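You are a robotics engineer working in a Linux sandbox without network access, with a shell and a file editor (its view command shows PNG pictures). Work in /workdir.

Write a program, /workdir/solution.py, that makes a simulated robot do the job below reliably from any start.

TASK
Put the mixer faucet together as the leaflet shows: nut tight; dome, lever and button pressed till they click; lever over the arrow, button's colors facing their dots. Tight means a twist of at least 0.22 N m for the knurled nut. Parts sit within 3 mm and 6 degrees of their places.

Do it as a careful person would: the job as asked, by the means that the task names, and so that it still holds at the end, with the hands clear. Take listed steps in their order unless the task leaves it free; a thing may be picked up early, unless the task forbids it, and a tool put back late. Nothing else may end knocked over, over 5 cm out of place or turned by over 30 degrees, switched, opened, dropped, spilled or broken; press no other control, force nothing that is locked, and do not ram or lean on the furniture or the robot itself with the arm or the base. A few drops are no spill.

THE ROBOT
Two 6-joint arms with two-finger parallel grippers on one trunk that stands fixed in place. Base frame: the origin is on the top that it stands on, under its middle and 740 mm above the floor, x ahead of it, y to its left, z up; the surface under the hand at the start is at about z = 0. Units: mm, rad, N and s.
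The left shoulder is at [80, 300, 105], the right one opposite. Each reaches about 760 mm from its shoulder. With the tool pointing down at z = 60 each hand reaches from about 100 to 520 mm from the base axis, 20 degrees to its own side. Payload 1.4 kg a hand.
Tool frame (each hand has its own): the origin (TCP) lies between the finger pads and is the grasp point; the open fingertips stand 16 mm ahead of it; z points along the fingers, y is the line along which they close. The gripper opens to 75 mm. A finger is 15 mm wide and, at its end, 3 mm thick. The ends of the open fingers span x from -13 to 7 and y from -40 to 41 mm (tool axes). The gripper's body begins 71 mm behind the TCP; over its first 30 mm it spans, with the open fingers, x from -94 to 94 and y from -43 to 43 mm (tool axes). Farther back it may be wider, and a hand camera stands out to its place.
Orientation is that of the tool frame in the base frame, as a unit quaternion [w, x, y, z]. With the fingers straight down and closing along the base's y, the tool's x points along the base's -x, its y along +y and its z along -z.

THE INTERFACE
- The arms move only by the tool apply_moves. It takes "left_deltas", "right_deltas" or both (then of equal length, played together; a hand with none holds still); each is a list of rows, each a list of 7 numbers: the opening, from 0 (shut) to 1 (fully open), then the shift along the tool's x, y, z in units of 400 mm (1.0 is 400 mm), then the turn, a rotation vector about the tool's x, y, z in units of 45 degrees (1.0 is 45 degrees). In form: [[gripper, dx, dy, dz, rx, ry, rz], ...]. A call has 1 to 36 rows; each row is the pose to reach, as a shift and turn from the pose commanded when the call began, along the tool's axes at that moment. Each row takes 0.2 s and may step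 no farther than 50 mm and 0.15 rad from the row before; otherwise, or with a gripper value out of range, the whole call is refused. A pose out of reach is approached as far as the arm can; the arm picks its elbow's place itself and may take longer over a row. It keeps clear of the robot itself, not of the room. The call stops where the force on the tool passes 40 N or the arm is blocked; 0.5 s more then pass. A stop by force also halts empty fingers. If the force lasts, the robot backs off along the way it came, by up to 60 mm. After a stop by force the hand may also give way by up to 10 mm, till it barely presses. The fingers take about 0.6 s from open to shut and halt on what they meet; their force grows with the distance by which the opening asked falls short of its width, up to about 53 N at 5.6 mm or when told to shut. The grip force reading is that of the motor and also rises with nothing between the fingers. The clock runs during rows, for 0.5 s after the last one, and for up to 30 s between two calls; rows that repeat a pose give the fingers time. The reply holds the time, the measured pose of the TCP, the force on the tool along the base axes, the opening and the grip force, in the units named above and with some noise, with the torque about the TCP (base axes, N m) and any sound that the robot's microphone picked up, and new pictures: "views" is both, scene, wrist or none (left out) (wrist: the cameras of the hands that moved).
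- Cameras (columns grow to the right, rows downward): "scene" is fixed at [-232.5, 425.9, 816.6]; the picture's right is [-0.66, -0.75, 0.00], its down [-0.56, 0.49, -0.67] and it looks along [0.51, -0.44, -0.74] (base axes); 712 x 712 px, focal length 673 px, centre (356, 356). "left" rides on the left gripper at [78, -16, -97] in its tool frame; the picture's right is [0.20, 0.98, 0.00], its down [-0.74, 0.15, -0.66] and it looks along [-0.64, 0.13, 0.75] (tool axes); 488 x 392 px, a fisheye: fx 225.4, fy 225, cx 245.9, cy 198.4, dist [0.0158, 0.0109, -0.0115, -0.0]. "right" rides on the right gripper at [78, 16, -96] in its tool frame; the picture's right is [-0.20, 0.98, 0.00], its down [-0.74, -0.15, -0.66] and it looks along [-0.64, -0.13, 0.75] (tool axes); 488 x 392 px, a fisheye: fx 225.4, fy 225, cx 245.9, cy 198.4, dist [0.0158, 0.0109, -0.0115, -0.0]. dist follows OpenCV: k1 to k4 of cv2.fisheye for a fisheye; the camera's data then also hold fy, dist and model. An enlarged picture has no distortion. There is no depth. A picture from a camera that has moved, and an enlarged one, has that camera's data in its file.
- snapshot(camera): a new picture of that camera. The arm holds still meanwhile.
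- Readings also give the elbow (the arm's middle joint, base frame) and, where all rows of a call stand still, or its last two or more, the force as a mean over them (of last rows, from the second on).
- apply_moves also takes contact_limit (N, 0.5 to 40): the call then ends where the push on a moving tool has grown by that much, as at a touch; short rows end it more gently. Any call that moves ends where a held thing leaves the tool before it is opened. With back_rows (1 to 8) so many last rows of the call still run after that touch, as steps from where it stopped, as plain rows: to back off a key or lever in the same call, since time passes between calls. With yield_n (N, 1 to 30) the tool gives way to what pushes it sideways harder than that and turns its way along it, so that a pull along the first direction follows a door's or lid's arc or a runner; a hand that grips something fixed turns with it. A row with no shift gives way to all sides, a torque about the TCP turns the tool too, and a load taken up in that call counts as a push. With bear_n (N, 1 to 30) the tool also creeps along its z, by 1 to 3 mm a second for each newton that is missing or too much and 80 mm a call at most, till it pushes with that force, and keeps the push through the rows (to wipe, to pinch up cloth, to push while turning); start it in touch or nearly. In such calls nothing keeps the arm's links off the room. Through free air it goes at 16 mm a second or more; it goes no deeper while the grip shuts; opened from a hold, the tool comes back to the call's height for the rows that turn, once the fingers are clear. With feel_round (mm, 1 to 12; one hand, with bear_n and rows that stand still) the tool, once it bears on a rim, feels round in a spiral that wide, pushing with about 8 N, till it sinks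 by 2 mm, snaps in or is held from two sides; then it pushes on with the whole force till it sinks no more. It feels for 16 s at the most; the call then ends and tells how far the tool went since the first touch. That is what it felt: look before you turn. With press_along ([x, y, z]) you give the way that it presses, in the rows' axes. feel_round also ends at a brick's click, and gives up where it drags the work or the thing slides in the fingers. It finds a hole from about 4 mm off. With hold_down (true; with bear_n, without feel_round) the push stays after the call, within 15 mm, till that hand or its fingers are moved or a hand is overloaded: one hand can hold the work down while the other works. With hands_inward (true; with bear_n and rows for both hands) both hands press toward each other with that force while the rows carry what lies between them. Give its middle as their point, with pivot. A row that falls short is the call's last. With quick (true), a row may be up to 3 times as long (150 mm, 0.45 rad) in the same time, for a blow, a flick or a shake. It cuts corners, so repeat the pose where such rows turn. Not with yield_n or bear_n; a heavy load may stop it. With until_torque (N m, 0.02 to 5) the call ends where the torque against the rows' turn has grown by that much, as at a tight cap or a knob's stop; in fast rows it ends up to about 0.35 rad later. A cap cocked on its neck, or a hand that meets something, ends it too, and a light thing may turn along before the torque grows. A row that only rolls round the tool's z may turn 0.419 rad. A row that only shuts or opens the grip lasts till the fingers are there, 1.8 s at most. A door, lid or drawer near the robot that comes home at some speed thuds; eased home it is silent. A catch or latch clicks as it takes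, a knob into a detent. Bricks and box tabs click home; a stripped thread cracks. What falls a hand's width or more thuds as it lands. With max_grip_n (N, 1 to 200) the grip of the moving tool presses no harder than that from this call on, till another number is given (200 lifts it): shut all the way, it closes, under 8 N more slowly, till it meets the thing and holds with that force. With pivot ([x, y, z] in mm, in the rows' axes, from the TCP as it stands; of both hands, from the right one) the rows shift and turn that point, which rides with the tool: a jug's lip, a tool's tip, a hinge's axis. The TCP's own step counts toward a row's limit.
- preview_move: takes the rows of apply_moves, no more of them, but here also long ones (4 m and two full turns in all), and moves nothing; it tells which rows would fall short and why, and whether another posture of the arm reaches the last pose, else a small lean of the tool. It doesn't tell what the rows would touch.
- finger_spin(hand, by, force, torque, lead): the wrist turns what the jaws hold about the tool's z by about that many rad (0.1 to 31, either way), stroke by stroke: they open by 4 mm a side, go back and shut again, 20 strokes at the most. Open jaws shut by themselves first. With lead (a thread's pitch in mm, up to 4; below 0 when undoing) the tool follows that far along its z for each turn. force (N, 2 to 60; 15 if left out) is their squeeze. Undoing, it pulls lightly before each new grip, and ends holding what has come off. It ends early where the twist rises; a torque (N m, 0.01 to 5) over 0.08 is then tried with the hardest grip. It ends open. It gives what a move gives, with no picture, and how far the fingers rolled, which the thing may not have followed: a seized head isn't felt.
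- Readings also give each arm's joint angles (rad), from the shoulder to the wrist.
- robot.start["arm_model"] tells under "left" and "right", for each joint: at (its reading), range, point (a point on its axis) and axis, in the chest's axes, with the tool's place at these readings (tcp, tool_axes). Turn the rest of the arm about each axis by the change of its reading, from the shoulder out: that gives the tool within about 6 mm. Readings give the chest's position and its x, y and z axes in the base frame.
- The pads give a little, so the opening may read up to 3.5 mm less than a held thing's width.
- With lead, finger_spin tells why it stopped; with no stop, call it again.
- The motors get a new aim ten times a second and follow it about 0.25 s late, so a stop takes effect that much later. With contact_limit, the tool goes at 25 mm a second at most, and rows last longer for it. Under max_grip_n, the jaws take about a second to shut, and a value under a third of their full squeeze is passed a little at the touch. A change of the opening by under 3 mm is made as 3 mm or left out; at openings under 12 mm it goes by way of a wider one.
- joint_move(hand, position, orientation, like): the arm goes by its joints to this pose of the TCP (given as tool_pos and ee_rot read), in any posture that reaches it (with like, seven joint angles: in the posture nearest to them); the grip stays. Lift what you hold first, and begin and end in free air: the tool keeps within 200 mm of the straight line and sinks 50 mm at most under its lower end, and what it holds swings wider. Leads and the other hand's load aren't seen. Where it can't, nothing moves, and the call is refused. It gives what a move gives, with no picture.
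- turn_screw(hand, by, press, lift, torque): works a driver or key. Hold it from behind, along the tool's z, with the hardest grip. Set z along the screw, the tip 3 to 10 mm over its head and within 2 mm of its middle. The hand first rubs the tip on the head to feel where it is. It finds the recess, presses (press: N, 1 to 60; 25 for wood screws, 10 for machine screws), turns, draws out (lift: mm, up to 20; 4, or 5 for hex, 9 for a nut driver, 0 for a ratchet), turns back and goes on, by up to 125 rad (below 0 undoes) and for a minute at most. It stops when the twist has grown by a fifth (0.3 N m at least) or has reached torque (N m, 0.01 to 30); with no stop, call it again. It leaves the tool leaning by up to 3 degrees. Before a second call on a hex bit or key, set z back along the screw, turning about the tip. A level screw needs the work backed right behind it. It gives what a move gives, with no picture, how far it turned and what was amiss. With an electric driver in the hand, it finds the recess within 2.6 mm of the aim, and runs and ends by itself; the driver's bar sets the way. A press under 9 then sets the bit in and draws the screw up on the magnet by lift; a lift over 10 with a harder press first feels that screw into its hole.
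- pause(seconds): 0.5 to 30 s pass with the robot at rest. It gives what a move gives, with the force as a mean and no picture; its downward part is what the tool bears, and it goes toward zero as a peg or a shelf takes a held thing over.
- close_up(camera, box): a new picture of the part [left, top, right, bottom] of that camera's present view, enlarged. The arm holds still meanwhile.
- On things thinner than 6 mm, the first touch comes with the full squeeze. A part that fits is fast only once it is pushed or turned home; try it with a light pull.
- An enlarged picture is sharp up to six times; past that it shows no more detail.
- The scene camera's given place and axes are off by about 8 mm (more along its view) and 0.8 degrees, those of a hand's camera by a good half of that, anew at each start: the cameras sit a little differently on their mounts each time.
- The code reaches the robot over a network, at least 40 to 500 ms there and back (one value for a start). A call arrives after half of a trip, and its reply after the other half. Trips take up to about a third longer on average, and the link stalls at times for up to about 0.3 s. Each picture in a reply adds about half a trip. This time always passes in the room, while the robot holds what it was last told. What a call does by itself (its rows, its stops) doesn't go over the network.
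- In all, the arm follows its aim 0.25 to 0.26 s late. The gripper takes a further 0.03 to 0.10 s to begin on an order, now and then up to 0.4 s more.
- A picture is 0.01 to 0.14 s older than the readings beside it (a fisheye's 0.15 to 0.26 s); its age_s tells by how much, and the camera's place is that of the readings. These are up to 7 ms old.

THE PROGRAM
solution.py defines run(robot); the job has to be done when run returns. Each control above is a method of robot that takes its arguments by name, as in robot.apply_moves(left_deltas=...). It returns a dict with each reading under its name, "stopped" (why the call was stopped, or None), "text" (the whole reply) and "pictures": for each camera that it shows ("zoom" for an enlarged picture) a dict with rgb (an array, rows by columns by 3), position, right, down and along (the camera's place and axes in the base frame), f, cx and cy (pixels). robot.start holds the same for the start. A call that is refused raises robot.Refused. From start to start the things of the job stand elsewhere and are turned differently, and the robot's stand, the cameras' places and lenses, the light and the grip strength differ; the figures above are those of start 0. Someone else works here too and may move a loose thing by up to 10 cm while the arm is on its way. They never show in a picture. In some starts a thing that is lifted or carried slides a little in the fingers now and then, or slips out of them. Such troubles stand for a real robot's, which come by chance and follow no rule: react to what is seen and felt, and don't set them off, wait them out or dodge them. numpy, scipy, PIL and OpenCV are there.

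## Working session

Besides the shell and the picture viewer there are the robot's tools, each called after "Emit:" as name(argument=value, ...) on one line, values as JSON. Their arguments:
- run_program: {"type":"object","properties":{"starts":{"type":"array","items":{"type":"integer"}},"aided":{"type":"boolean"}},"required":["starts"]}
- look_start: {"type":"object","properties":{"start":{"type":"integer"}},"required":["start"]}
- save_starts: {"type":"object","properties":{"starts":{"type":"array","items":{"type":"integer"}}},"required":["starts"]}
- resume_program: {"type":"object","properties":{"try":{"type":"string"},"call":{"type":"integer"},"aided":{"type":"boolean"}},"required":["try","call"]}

Start 0 reads:
time_s: 0.0
left_tool_pos: [396.2, 295.5, 120.9]
left_ee_rot: [-0.004, 0.0, 1.0, -0.004]
left_ft_force: [-0.6, 0.2, -0.3]
left_wrist_torque: [0.0, 0.01, 0.01]
left_grip_width: 74.9
left_grip_force: 0.0
left_joint angles: [0.009, 0.433, 0.0, 1.314, 1.403, 1.564, 0.009]
left_elbow: [190.9, 298.7, 345.0]
right_tool_pos: [399.0, -295.0, 124.3]
right_ee_rot: [-0.005, -0.006, 1.0, 0.005]
right_ft_force: [-0.2, 0.8, -0.1]
right_wrist_torque: [-0.01, 0.01, 0.01]
right_grip_width: 74.9
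right_grip_force: 0.1
right_joint angles: [0.01, 0.445, 0.0, 1.283, 1.424, 1.56, -0.003]
right_elbow: [194.0, -299.0, 342.9]
chest position: [0.1, 0.0, 105.1]
chest axes: [[1.0, 0.0, 0.0], [0.0, 1.0, 0.0], [0.0, 0.0, 1.0]]
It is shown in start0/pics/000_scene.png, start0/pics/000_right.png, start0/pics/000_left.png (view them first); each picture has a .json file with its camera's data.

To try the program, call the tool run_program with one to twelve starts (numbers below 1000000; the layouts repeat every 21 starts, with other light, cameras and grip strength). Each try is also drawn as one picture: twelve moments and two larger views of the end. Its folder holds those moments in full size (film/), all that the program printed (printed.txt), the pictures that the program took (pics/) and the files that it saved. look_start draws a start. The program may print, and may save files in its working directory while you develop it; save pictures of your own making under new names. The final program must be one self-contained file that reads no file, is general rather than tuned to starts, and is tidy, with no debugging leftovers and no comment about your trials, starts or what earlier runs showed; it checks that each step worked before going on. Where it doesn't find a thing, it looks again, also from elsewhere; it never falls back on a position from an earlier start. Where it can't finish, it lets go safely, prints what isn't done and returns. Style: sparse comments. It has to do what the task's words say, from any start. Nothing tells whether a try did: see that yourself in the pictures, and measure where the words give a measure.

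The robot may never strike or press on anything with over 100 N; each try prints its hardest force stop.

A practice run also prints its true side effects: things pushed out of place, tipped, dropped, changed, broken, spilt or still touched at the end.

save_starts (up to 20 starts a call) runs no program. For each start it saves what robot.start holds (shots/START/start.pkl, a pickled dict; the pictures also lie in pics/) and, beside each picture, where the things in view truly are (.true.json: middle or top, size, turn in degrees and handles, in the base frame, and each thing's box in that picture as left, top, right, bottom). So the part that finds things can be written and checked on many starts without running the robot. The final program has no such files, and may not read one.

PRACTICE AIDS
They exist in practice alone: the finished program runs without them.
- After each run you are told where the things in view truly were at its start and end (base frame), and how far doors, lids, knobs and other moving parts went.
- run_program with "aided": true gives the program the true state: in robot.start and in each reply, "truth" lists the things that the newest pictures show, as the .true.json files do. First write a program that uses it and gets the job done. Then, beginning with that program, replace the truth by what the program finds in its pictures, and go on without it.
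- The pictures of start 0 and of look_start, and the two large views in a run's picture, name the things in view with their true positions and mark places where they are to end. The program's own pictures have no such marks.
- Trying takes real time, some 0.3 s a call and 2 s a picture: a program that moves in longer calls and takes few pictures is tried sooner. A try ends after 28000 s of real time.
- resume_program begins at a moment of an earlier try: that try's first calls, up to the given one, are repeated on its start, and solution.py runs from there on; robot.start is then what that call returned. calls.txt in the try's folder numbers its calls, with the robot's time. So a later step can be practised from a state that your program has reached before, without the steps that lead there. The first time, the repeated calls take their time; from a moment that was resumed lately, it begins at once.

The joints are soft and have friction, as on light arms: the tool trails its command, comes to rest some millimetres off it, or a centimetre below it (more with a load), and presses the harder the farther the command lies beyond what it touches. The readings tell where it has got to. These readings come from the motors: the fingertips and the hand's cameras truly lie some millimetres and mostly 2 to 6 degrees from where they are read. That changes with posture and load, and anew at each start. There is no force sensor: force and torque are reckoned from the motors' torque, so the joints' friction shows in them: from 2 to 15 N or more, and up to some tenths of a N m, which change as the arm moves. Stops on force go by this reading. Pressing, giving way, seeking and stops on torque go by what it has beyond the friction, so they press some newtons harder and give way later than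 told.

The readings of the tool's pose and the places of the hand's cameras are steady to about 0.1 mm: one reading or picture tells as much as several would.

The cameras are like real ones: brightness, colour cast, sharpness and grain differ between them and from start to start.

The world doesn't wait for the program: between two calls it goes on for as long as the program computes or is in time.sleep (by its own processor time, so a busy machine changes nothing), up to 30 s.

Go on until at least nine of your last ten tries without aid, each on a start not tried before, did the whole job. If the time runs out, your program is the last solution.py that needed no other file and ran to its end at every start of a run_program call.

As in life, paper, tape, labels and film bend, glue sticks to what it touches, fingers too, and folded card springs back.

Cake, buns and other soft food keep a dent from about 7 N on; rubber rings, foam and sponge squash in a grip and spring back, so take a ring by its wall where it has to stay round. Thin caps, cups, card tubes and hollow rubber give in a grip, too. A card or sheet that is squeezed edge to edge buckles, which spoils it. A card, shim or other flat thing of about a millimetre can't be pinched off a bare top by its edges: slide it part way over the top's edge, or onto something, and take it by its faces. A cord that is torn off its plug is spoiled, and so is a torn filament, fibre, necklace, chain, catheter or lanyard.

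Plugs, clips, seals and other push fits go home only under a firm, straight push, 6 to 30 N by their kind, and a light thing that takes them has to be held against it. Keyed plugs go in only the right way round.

```bash
cd /workdir; ls -laR . | head -50; cat start0/pics/*.json; nproc; free -g; python3 -c "import cv2, scipy, numpy; print(cv2.__version__, scipy.__version__, numpy.__version__)"; pip list 2>/dev/null
```

```text
.:
total 16
drwxr-xr-x  4 agent agent 4096 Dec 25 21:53 .
drwxr-xr-x 22 root  root  4096 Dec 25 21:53 ..
drwxr-xr-x  2 agent agent 4096 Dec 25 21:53 pics
drwxr-xr-x  3 agent agent 4096 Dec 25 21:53 start0

./pics:
total 8
drwxr-xr-x 2 agent agent 4096 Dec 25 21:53 .
drwxr-xr-x 4 agent agent 4096 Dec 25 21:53 ..

./start0:
total 12
drwxr-xr-x 3 agent agent 4096 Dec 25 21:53 .
drwxr-xr-x 4 agent agent 4096 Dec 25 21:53 ..
drwxr-xr-x 2 agent agent 4096 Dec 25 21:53 pics

./start0/pics:
total 1324
drwxr-xr-x 2 agent agent   4096 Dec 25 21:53 .
drwxr-xr-x 3 agent agent   4096 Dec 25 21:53 ..
-rw-r--r-- 1 agent agent    269 Jan  1  1970 000_left.json
-rw-r--r-- 1 agent agent 260312 Jan  1  1970 000_left.png
-rw-r--r-- 1 agent agent    271 Jan  1  1970 000_right.json
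-rw-r--r-- 1 agent agent 289779 Jan  1  1970 000_right.png
-rw-r--r-- 1 agent agent    197 Jan  1  1970 000_scene.json
-rw-r--r-- 1 agent agent 781761 Jan  1  1970 000_scene.png
{"position": [318.4, 279.6, 218.3], "right": [-0.2031, 0.9791, -0.0057], "down": [0.744, 0.1581, 0.6493], "along": [0.6366, 0.1276, -0.7606], "f": 225.4, "cx": 245.9, "cy": 198.4, "fy": 225.0, "dist": [0.0158, 0.0109, -0.0115, -0.0], "model": "fisheye", "age_s": 0.166}{"position": [320.5, -280.2, 222.5], "right": [0.1908, 0.9816, 0.0078], "down": [0.7461, -0.1501, 0.6486], "along": [0.6379, -0.1179, -0.7611], "f": 225.4, "cx": 245.9, "cy": 198.4, "fy": 225.0, "dist": [0.0158, 0.0109, -0.0115, -0.0], "model": "fisheye", "age_s": 0.211}{"position": [-232.5, 425.9, 816.6], "right": [-0.6582, -0.7529, 0.0], "down": [-0.5576, 0.4874, -0.6719], "along": [0.5059, -0.4423, -0.7406], "f": 673.1, "cx": 356.0, "cy": 356.0, "age_s": 0.072}2
               total        used        free      shared  buff/cache   available
Mem:               3           0           3           0           0           3
Swap:              0           0           0
4.12.0 1.16.1 2.3.5
```

View /workdir/start0/pics/000_scene.png

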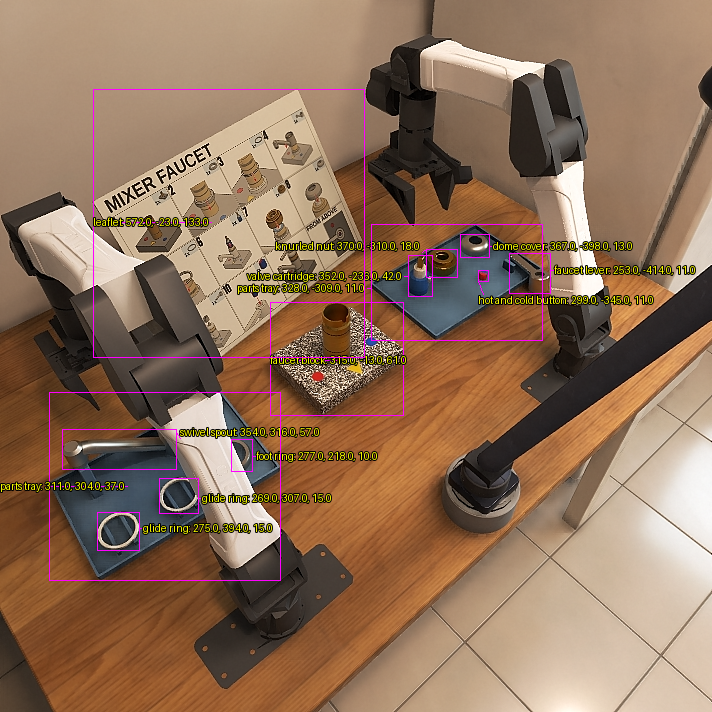

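View /workdir/start0/pics/000_right.png

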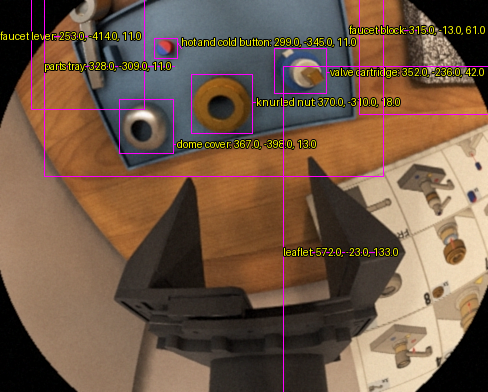

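View /workdir/start0/pics/000_left.png

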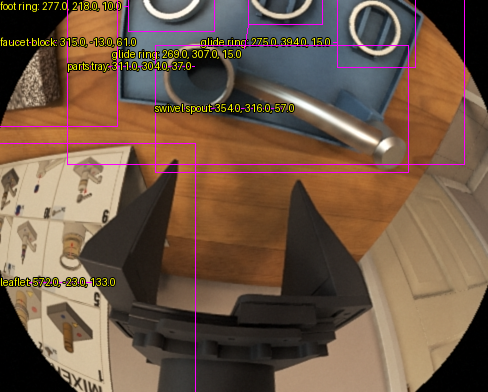

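Emit:
save_starts(starts=[0,1,2,3,4,5,6,7,8,9,10,11,12,13,14,15,16,17,18,19])

```text
shots/0: start.pkl, pics/000_scene.true.json, pics/000_right.true.json, pics/000_left.true.json
shots/1: start.pkl, pics/000_scene.true.json, pics/000_right.true.json, pics/000_left.true.json
shots/2: start.pkl, pics/000_scene.true.json, pics/000_right.true.json, pics/000_left.true.json
shots/3: start.pkl, pics/000_scene.true.json, pics/000_right.true.json, pics/000_left.true.json
shots/4: start.pkl, pics/000_scene.true.json, pics/000_right.true.json, pics/000_left.true.json
shots/5: start.pkl, pics/000_scene.true.json, pics/000_right.true.json, pics/000_left.true.json
shots/6: start.pkl, pics/000_scene.true.json, pics/000_right.true.json, pics/000_left.true.json
shots/7: start.pkl, pics/000_scene.true.json, pics/000_right.true.json, pics/000_left.true.json
shots/8: start.pkl, pics/000_scene.true.json, pics/000_right.true.json, pics/000_left.true.json
shots/9: start.pkl, pics/000_scene.true.json, pics/000_right.true.json, pics/000_left.true.json
shots/10: start.pkl, pics/000_scene.true.json, pics/000_right.true.json, pics/000_left.true.json
shots/11: start.pkl, pics/000_scene.true.json, pics/000_right.true.json, pics/000_left.true.json
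shots/12: start.pkl, pics/000_scene.true.json, pics/000_right.true.json, pics/000_left.true.json
shots/13: start.pkl, pics/000_scene.true.json, pics/000_right.true.json, pics/000_left.true.json
shots/14: start.pkl, pics/000_scene.true.json, pics/000_right.true.json, pics/000_left.true.json
shots/15: start.pkl, pics/000_scene.true.json, pics/000_right.true.json, pics/000_left.true.json
shots/16: start.pkl, pics/000_scene.true.json, pics/000_right.true.json, pics/000_left.true.json
shots/17: start.pkl, pics/000_scene.true.json, pics/000_right.true.json, pics/000_left.true.json
shots/18: start.pkl, pics/000_scene.true.json, pics/000_right.true.json, pics/000_left.true.json
shots/19: start.pkl, pics/000_scene.true.json, pics/000_right.true.json, pics/000_left.true.json
```

```bash
cd /workdir; cat > solution.py <<'EOF'
import numpy as np, pickle
def run(robot):
    print({k:(v if k!='pictures' else None) for k,v in robot.start.items()})
    print([m for m in dir(robot) if not m.startswith('_')])
    for box in ([90,85,370,365],[150,140,270,260],[230,90,350,210],[200,180,370,350],[270,290,410,430],[400,215,560,375],[50,400,280,630]):
        r=robot.close_up(camera='scene',box=box)
        print(r['text'], r['pictures']['zoom']['rgb'].shape, {k:v for k,v in r['pictures']['zoom'].items() if k!='rgb'})
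EOF
```

```text
(no output)
```

Emit:
run_program(starts=[0], aided=true)

```text
start 0: the program ran to its end; ended at 1 s after 7 calls; force stops 0; side effects: none; picture: runs/002_start0/film.png
truly, at the start (base frame, mm): foot ring middle [277.0, 218.0, 10.0], turned -98.0 degrees; glide ring middle [275.0, 394.0, 15.0], turned -94.0 degrees; glide ring middle [269.0, 307.0, 15.0], turned -94.0 degrees; swivel spout middle [354.0, 316.0, 57.0], turned 176.0 degrees; valve cartridge middle [352.0, -236.0, 42.0], turned -66.0 degrees; knurled nut middle [370.0, -310.0, 18.0], turned -92.0 degrees; dome cover middle [367.0, -398.0, 13.0], turned -92.0 degrees; faucet lever middle [253.0, -414.0, 11.0], turned 70.0 degrees; hot and cold button middle [299.0, -345.0, 11.0], turned -63.0 degrees; parts tray middle [311.0, 304.0, 37.0], turned -94.0 degrees; parts tray middle [328.0, -309.0, 11.0], turned -92.0 degrees; faucet block middle [315.0, -13.0, 61.0], turned -90.0 degrees; leaflet middle [572.0, -23.0, 133.0], turned -80.0 degrees
truly, at the end (base frame, mm): foot ring middle [277.0, 218.0, 10.0], turned -98.0 degrees; glide ring middle [275.0, 394.0, 15.0], turned -94.0 degrees; glide ring middle [269.0, 307.0, 15.0], turned -94.0 degrees; swivel spout middle [354.0, 316.0, 57.0], turned 176.0 degrees; valve cartridge middle [352.0, -236.0, 42.0], turned -66.0 degrees; knurled nut middle [370.0, -310.0, 18.0], turned -92.0 degrees; dome cover middle [367.0, -398.0, 13.0], turned -92.0 degrees; faucet lever middle [253.0, -414.0, 11.0], turned 70.0 degrees; hot and cold button middle [299.0, -345.0, 11.0], turned -63.0 degrees; parts tray middle [311.0, 304.0, 37.0], turned -94.0 degrees; parts tray middle [328.0, -309.0, 11.0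], turned -92.0 degrees; faucet block middle [315.0, -13.0, 61.0], turned -90.0 degrees; leaflet middle [572.0, -23.0, 133.0], turned -80.0 degrees
2, 259.3], [483.9, -295.9, 184.9], [444.0, -295.9, 150.0]], 'axis': [[0.0, 0.0, 1.0], [-0.0097, 1.0, 0.0], [0.0, 0.0, 0.0], [-0.0097, 1.0, 0.0], [-0.0097, 1.0, 0.0], [-0.9999, -0.0097, 0.0099], [-0.01, 0.0101, -0.9999]], 'slides': [False, False, False, False, False, False, False], 'tcp': [398.7, -295.2, 19.4], 'tool_axes': [[-0.9999, -0.0126, 0.0099], [-0.0125, 0.9999, 0.0102], [-0.01, 0.0101, -0.9999]]}}}
['Refused', 'start']
2.54 times; it has an f, cx and cy of its own (712, 712, 3) {'position': array([-232.5,  425.9,  816.6]), 'right': array([-0.6582, -0.7529,  0.    ]), 'down': array([-0.5576,  0.4874, -0.6719]), 'along': array([ 0.5059, -0.4423, -0.7406]), 'f': 1711.5, 'cx': 676.4, 'cy': 689.1, 'age_s': 0.065}
5.93 times; it has an f, cx and cy of its own (712, 712, 3) {'position': array([-232.5,  425.9,  816.6]), 'right': array([-0.6582, -0.7529,  0.    ]), 'down': array([-0.5576,  0.4874, -0.6719]), 'along': array([ 0.5059, -0.4423, -0.7406]), 'f': 3993.5, 'cx': 1222.3, 'cy': 1281.6, 'age_s': 0.118}
5.93 times; it has an f, cx and cy of its own (712, 712, 3) {'position': array([-232.5,  425.9,  816.6]), 'right': array([-0.6582, -0.7529,  0.    ]), 'down': array([-0.5576,  0.4874, -0.6719]), 'along': array([ 0.5059, -0.4423, -0.7406]), 'f': 3993.5, 'cx': 747.6, 'cy': 1578.3, 'age_s': 0.114}
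4.19 times; it has an f, cx and cy of its own (712, 712, 3) {'position': array([-232.5,  425.9,  816.6]), 'right': array([-0.6582, -0.7529,  0.    ]), 'down': array([-0.5576,  0.4874, -0.6719]), 'along': array([ 0.5059, -0.4423, -0.7406]), 'f': 2819.0, 'cx': 653.4, 'cy': 737.1, 'age_s': 0.09}
5.09 times; it has an f, cx and cy of its own (712, 712, 3) {'position': array([-232.5,  425.9,  816.6]), 'right': array([-0.6582, -0.7529,  0.    ]), 'down': array([-0.5576,  0.4874, -0.6719]), 'along': array([ 0.5059, -0.4423, -0.7406]), 'f': 3423.0, 'cx': 437.4, 'cy': 335.7, 'age_s': 0.076}
4.45 times; it has an f, cx and cy of its own (712, 712, 3) {'position': array([-232.5,  425.9,  816.6]), 'right': array([-0.6582, -0.7529,  0.    ]), 'down': array([-0.5576,  0.4874, -0.6719]), 'along': array([ 0.5059, -0.4423, -0.7406]), 'f': 2995.2, 'cx': -195.8, 'cy': 627.5, 'age_s': 0.072}
3.10 times; it has an f, cx and cy of its own (712, 712, 3) {'position': array([-232.5,  425.9,  816.6]), 'right': array([-0.6582, -0.7529,  0.    ]), 'down': array([-0.5576,  0.4874, -0.6719]), 'along': array([ 0.5059, -0.4423, -0.7406]), 'f': 2083.6, 'cx': 947.3, 'cy': -136.2, 'age_s': 0.125}
```

```bash
cd /workdir; ls -R runs/002_start0; cat runs/002_start0/printed.txt | head -c 9000; echo; cat runs/002_start0/calls.txt; cat shots/0/pics/000_scene.true.json
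```

```text
runs/002_start0:
calls.txt
film
film.png
pics
printed.txt
solution.py

runs/002_start0/film:
00_0s.png
01_0s.png
02_0s.png
03_0s.png
04_0s.png
05_0s.png
06_1s.png
07_1s.png
08_1s.png
09_1s.png
10_1s.png
11_1s.png

runs/002_start0/pics:
000_left.json
000_left.png
000_right.json
000_right.png
000_scene.json
000_scene.png
001_zoom.json
001_zoom.png
002_zoom.json
002_zoom.png
003_zoom.json
003_zoom.png
004_zoom.json
004_zoom.png
005_zoom.json
005_zoom.png
006_zoom.json
006_zoom.png
007_zoom.json
007_zoom.png
{'stopped': None, 'text': 'time_s: 0.0\nleft_tool_pos: [396.2, 295.5, 120.9]\nleft_ee_rot: [-0.004, 0.0, 1.0, -0.004]\nleft_ft_force: [-0.6, 0.2, -0.3]\nleft_wrist_torque: [0.0, 0.01, 0.01]\nleft_grip_width: 74.9\nleft_grip_force: 0.0\nleft_joint angles: [0.009, 0.433, 0.0, 1.314, 1.403, 1.564, 0.009]\nleft_elbow: [190.9, 298.7, 345.0]\nright_tool_pos: [399.0, -295.0, 124.3]\nright_ee_rot: [-0.005, -0.006, 1.0, 0.005]\nright_ft_force: [-0.2, 0.8, -0.1]\nright_wrist_torque: [-0.01, 0.01, 0.01]\nright_grip_width: 74.9\nright_grip_force: 0.1\nright_joint angles: [0.01, 0.445, 0.0, 1.283, 1.424, 1.56, -0.003]\nright_elbow: [194.0, -299.0, 342.9]\nchest position: [0.1, 0.0, 105.1]\nchest axes: [[1.0, 0.0, 0.0], [0.0, 1.0, 0.0], [0.0, 0.0, 1.0]]', 'time_s': 0.0, 'left_tool_pos': [396.2, 295.5, 120.9], 'left_ee_rot': [-0.004, 0.0, 1.0, -0.004], 'left_ft_force': [-0.6, 0.2, -0.3], 'left_wrist_torque': [0.0, 0.01, 0.01], 'left_grip_width': 74.9, 'left_grip_force': 0.0, 'left_joint angles': [0.009, 0.433, 0.0, 1.314, 1.403, 1.564, 0.009], 'left_elbow': [190.9, 298.7, 345.0], 'right_tool_pos': [399.0, -295.0, 124.3], 'right_ee_rot': [-0.005, -0.006, 1.0, 0.005], 'right_ft_force': [-0.2, 0.8, -0.1], 'right_wrist_torque': [-0.01, 0.01, 0.01], 'right_grip_width': 74.9, 'right_grip_force':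 0.1, 'right_joint angles': [0.01, 0.445, 0.0, 1.283, 1.424, 1.56, -0.003], 'right_elbow': [194.0, -299.0, 342.9], 'chest position': [0.1, 0.0, 105.1], 'chest axes': [[1.0, 0.0, 0.0], [0.0, 1.0, 0.0], [0.0, 0.0, 1.0]], 'truth': [{'name': 'foot ring', 'centre': [277.0, 218.0, 10.0], 'size': [56.0, 56.0, 11.0], 'yaw': -98.0, 'tilt': 0, 'foot_top_z': [4.0, 15.0]}, {'name': 'glide ring', 'centre': [275.0, 394.0, 15.0], 'size': [50.0, 50.0, 4.0], 'yaw': -94.0, 'tilt': 0, 'foot_top_z': [13.0, 17.0]}, {'name': 'glide ring', 'centre': [269.0, 307.0, 15.0], 'size': [50.0, 50.0, 4.0], 'yaw': -94.0, 'tilt': 0, 'foot_top_z': [13.0, 17.0]}, {'name': 'swivel spout', 'centre': [354.0, 316.0, 57.0], 'size': [51.0, 170.0, 106.0], 'yaw': 176.0, 'tilt': 0, 'foot_top_z': [4.0, 110.0]}, {'name': 'valve cartridge', 'centre': [352.0, -236.0, 42.0], 'size': [35.0, 39.0, 76.0], 'yaw': -66.0, 'tilt': 0, 'foot_top_z': [4.0, 80.0]}, {'name': 'knurled nut', 'centre': [370.0, -310.0, 18.0], 'size': [52.0, 52.0, 27.0], 'yaw': -92.0, 'tilt': 0, 'foot_top_z': [4.0, 31.0]}, {'name': 'dome cover', 'centre': [367.0, -398.0, 13.0], 'size': [52.0, 52.0, 18.0], 'yaw': -92.0, 'tilt': 0, 'foot_top_z': [4.0, 22.0]}, {'name': 'faucet lever', 'centre': [253.0, -414.0, 11.0], 'size': [34.0, 109.0, 30.0], 'yaw': 70.0, 'tilt': 11, 'foot_top_z': [-15.0, 36.0]}, {'name': 'hot and cold button', 'centre': [299.0, -345.0, 11.0], 'size': [15.0, 15.0, 13.0], 'yaw': -63.0, 'tilt': 0, 'foot_top_z': [4.0, 17.0]}, {'name': 'parts tray', 'centre': [311.0, 304.0, 37.0], 'size': [270.0, 170.0, 74.0], 'yaw': -94.0, 'tilt': 0, 'foot_top_z': [0.0, 74.0]}, {'name': 'parts tray', 'centre': [328.0, -309.0, 11.0], 'size': [270.0, 170.0, 23.0], 'yaw': -92.0, 'tilt': 0, 'foot_top_z': [0.0, 23.0]}, {'name': 'faucet block', 'centre': [315.0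, -13.0, 61.0], 'size': [170.0, 130.0, 121.0], 'yaw': -90.0, 'tilt': 0, 'foot_top_z': [0.0, 121.0]}, {'name': 'leaflet', 'centre': [572.0, -23.0, 133.0], 'size': [420.0, 193.0, 265.0], 'yaw': -80.0, 'tilt': 0, 'foot_top_z': [0.0, 265.0]}], 'pictures': None, 'arm_model': {'left': {'at': [0.00855, 0.43249, 0.0, 1.31493, 1.40342, 1.56364, 0.00925], 'range': [[-2.58309, 3.01942], [-1.53589, 2.05949], [0.0, 0.0], [0.03491, 3.05433], [-1.53589, 1.53589], [0.03491, 3.10669], [-2.05949, 2.05949]], 'point': [[60.0, 300.0, -40.9], [80.0, 299.8, 0.0], [80.0, 299.8, 0.0], [190.7, 298.9, 239.7], [442.4, 296.7, 255.7], [481.2, 296.4, 181.3], [441.4, 296.5, 146.4]], 'axis': [[0.0, 0.0, -1.0], [0.0085, 1.0, 0.0], [0.0, 0.0, 0.0], [0.0085, 1.0, 0.0], [0.0085, 1.0, 0.0], [0.9999, -0.0085, -0.0093], [0.0094, 0.007, 0.9999]], 'slides': [False, False, False, False, False, False, False], 'tcp': [396.1, 295.5, 15.8], 'tool_axes': [[-1.0, -0.0008, 0.0094], [-0.0009, 1.0, -0.007], [-0.0094, -0.007, -0.9999]]}, 'right': {'at': [0.00977, 0.44541, 0.0, 1.28212, 1.42401, 1.56067, -0.00297], 'range': [[-2.58309, 3.01942], [-1.53589, 2.05949], [0.0, 0.0], [0.03491, 3.05433], [-1.53589, 1.53589], [0.03491, 3.10669], [-2.05949, 2.05949]], 'point': [[60.0, -300.0, -40.9], [80.0, -299.8, 0.0], [80.0, -299.8, 0.0], [193.7, -298.7, 238.3], [445.1, -296.2, 259.3], [483.9, -295.9, 184.9], [444.0, -295.9, 150.0]], 'axis': [[0.0, 0.0, 1.0], [-0.0097, 1.0, 0.0], [0.0, 0.0, 0.0], [-0.0097, 1.0, 0.0], [-0.0097, 1.0, 0.0], [-0.9999, -0.0097, 0.0099], [-0.01, 0.0101, -0.9999]], 'slides': [False, False, False, False, False, False, False], 'tcp': [398.7, -295.2, 19.4], 'tool_axes': [[-0.9999, -0.0126, 0.0099], [-0.0125, 0.9999, 0.0102], [-0.01, 0.0101, -0.9999]]}}}
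['Refused', 'start']
2.54 times; it has an f, cx and cy of its own (712, 712, 3) {'position': array([-232.5,  425.9,  816.6]), 'right': array([-0.6582, -0.7529,  0.    ]), 'down': array([-0.5576,  0.4874, -0.6719]), 'along': array([ 0.5059, -0.4423, -0.7406]), 'f': 1711.5, 'cx': 676.4, 'cy': 689.1, 'age_s': 0.065}
5.93 times; it has an f, cx and cy of its own (712, 712, 3) {'position': array([-232.5,  425.9,  816.6]), 'right': array([-0.6582, -0.7529,  0.    ]), 'down': array([-0.5576,  0.4874, -0.6719]), 'along': array([ 0.5059, -0.4423, -0.7406]), 'f': 3993.5, 'cx': 1222.3, 'cy': 1281.6, 'age_s': 0.118}
5.93 times; it has an f, cx and cy of its own (712, 712, 3) {'position': array([-232.5,  425.9,  816.6]), 'right': array([-0.6582, -0.7529,  0.    ]), 'down': array([-0.5576,  0.4874, -0.6719]), 'along': array([ 0.5059, -0.4423, -0.7406]), 'f': 3993.5, 'cx': 747.6, 'cy': 1578.3, 'age_s': 0.114}
4.19 times; it has an f, cx and cy of its own (712, 712, 3) {'position': array([-232.5,  425.9,  816.6]), 'right': array([-0.6582, -0.7529,  0.    ]), 'down': array([-0.5576,  0.4874, -0.6719]), 'along': array([ 0.5059, -0.4423, -0.7406]), 'f': 2819.0, 'cx': 653.4, 'cy': 737.1, 'age_s': 0.09}
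5.09 times; it has an f, cx and cy of its own (712, 712, 3) {'position': array([-232.5,  425.9,  816.6]), 'right': array([-0.6582, -0.7529,  0.    ]), 'down': array([-0.5576,  0.4874, -0.6719]), 'along': array([ 0.5059, -0.4423, -0.7406]), 'f': 3423.0, 'cx': 437.4, 'cy': 335.7, 'age_s': 0.076}
4.45 times; it has an f, cx and cy of its own (712, 712, 3) {'position': array([-232.5,  425.9,  816.6]), 'right': array([-0.6582, -0.7529,  0.    ]), 'down': array([-0.5576,  0.4874, -0.6719]), 'along': array([ 0.5059, -0.4423, -0.7406]), 'f': 2995.2, 'cx': -195.8, 'cy': 627.5, 'age_s': 0.072}
3.10 times; it has an f, cx and cy of its own (712, 712, 3) {'position': array([-232.5,  425.9,  816.6]), 'right': array([-0.6582, -0.7529,  0.    ]), 'down': array([-0.5576,  0.4874, -0.6719]), 'along': array([ 0.5059, -0.4423, -0.7406]), 'f': 2083.6, 'cx': 947.3, 'cy': -136.2, 'age_s': 0.125}

1 0.1 s close_up
2 0.2 s close_up
3 0.3 s close_up
4 0.4 s close_up
5 0.5 s close_up
6 0.7 s close_up
7 0.8 s close_up
{"time_s": 0.0, "things": [{"name": "foot ring", "centre": [277.0, 218.0, 10.0], "size": [56.0, 56.0, 11.0], "yaw": -98.0, "tilt": 0, "foot_top_z": [4.0, 15.0], "box": [231, 439, 252, 471]}, {"name": "glide ring", "centre": [275.0, 394.0, 15.0], "size": [50.0, 50.0, 4.0], "yaw": -94.0, "tilt": 0, "foot_top_z": [13.0, 17.0], "box": [97, 512, 139, 550]}, {"name": "glide ring", "centre": [269.0, 307.0, 15.0], "size": [50.0, 50.0, 4.0], "yaw": -94.0, "tilt": 0, "foot_top_z": [13.0, 17.0], "box": [159, 478, 198, 513]}, {"name": "swivel spout", "centre": [354.0, 316.0, 57.0], "size": [51.0, 170.0, 106.0], "yaw": 176.0, "tilt": 0, "foot_top_z": [4.0, 110.0], "box": [62, 429, 176, 469]}, {"name": "valve cartridge", "centre": [352.0, -236.0, 42.0], "size": [35.0, 39.0, 76.0], "yaw": -66.0, "tilt":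 0, "foot_top_z": [4.0, 80.0], "box": [408, 255, 432, 296]}, {"name": "knurled nut", "centre": [370.0, -310.0, 18.0], "size": [52.0, 52.0, 27.0], "yaw": -92.0, "tilt": 0, "foot_top_z": [4.0, 31.0], "box": [426, 249, 457, 277]}, {"name": "dome cover", "centre": [367.0, -398.0, 13.0], "size": [52.0, 52.0, 18.0], "yaw": -92.0, "tilt": 0, "foot_top_z": [4.0, 22.0], "box": [460, 234, 489, 257]}, {"name": "faucet lever", "centre": [253.0, -414.0, 11.0], "size": [34.0, 109.0, 30.0], "yaw": 70.0, "tilt": 11, "foot_top_z": [-15.0, 36.0], "box": [509, 253, 550, 293]}, {"name": "hot and cold button", "centre": [299.0, -345.0, 11.0], "size": [15.0, 15.0, 13.0], "yaw": -63.0, "tilt": 0, "foot_top_z": [4.0, 17.0], "box": [478, 270, 488, 281]}, {"name": "parts tray", "centre": [311.0, 304.0, 37.0], "size": [270.0, 170.0, 74.0], "yaw": -94.0, "tilt": 0, "foot_top_z": [0.0, 74.0], "box": [49, 392, 280, 580]}, {"name": "parts tray", "centre": [328.0, -309.0, 11.0], "size": [270.0, 170.0, 23.0], "yaw": -92.0, "tilt": 0, "foot_top_z": [0.0, 23.0], "box": [371, 224, 542, 340]}, {"name": "faucet block", "centre": [315.0, -13.0, 61.0], "size": [170.0, 130.0, 121.0], "yaw": -90.0, "tilt": 0, "foot_top_z": [0.0, 121.0], "box": [270, 302, 403, 415]}, {"name": "leaflet", "centre": [572.0, -23.0, 133.0], "size": [420.0, 193.0, 265.0], "yaw": -80.0, "tilt": 0, "foot_top_z": [0.0, 265.0], "box": [93, 89, 364, 357]}]}
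```

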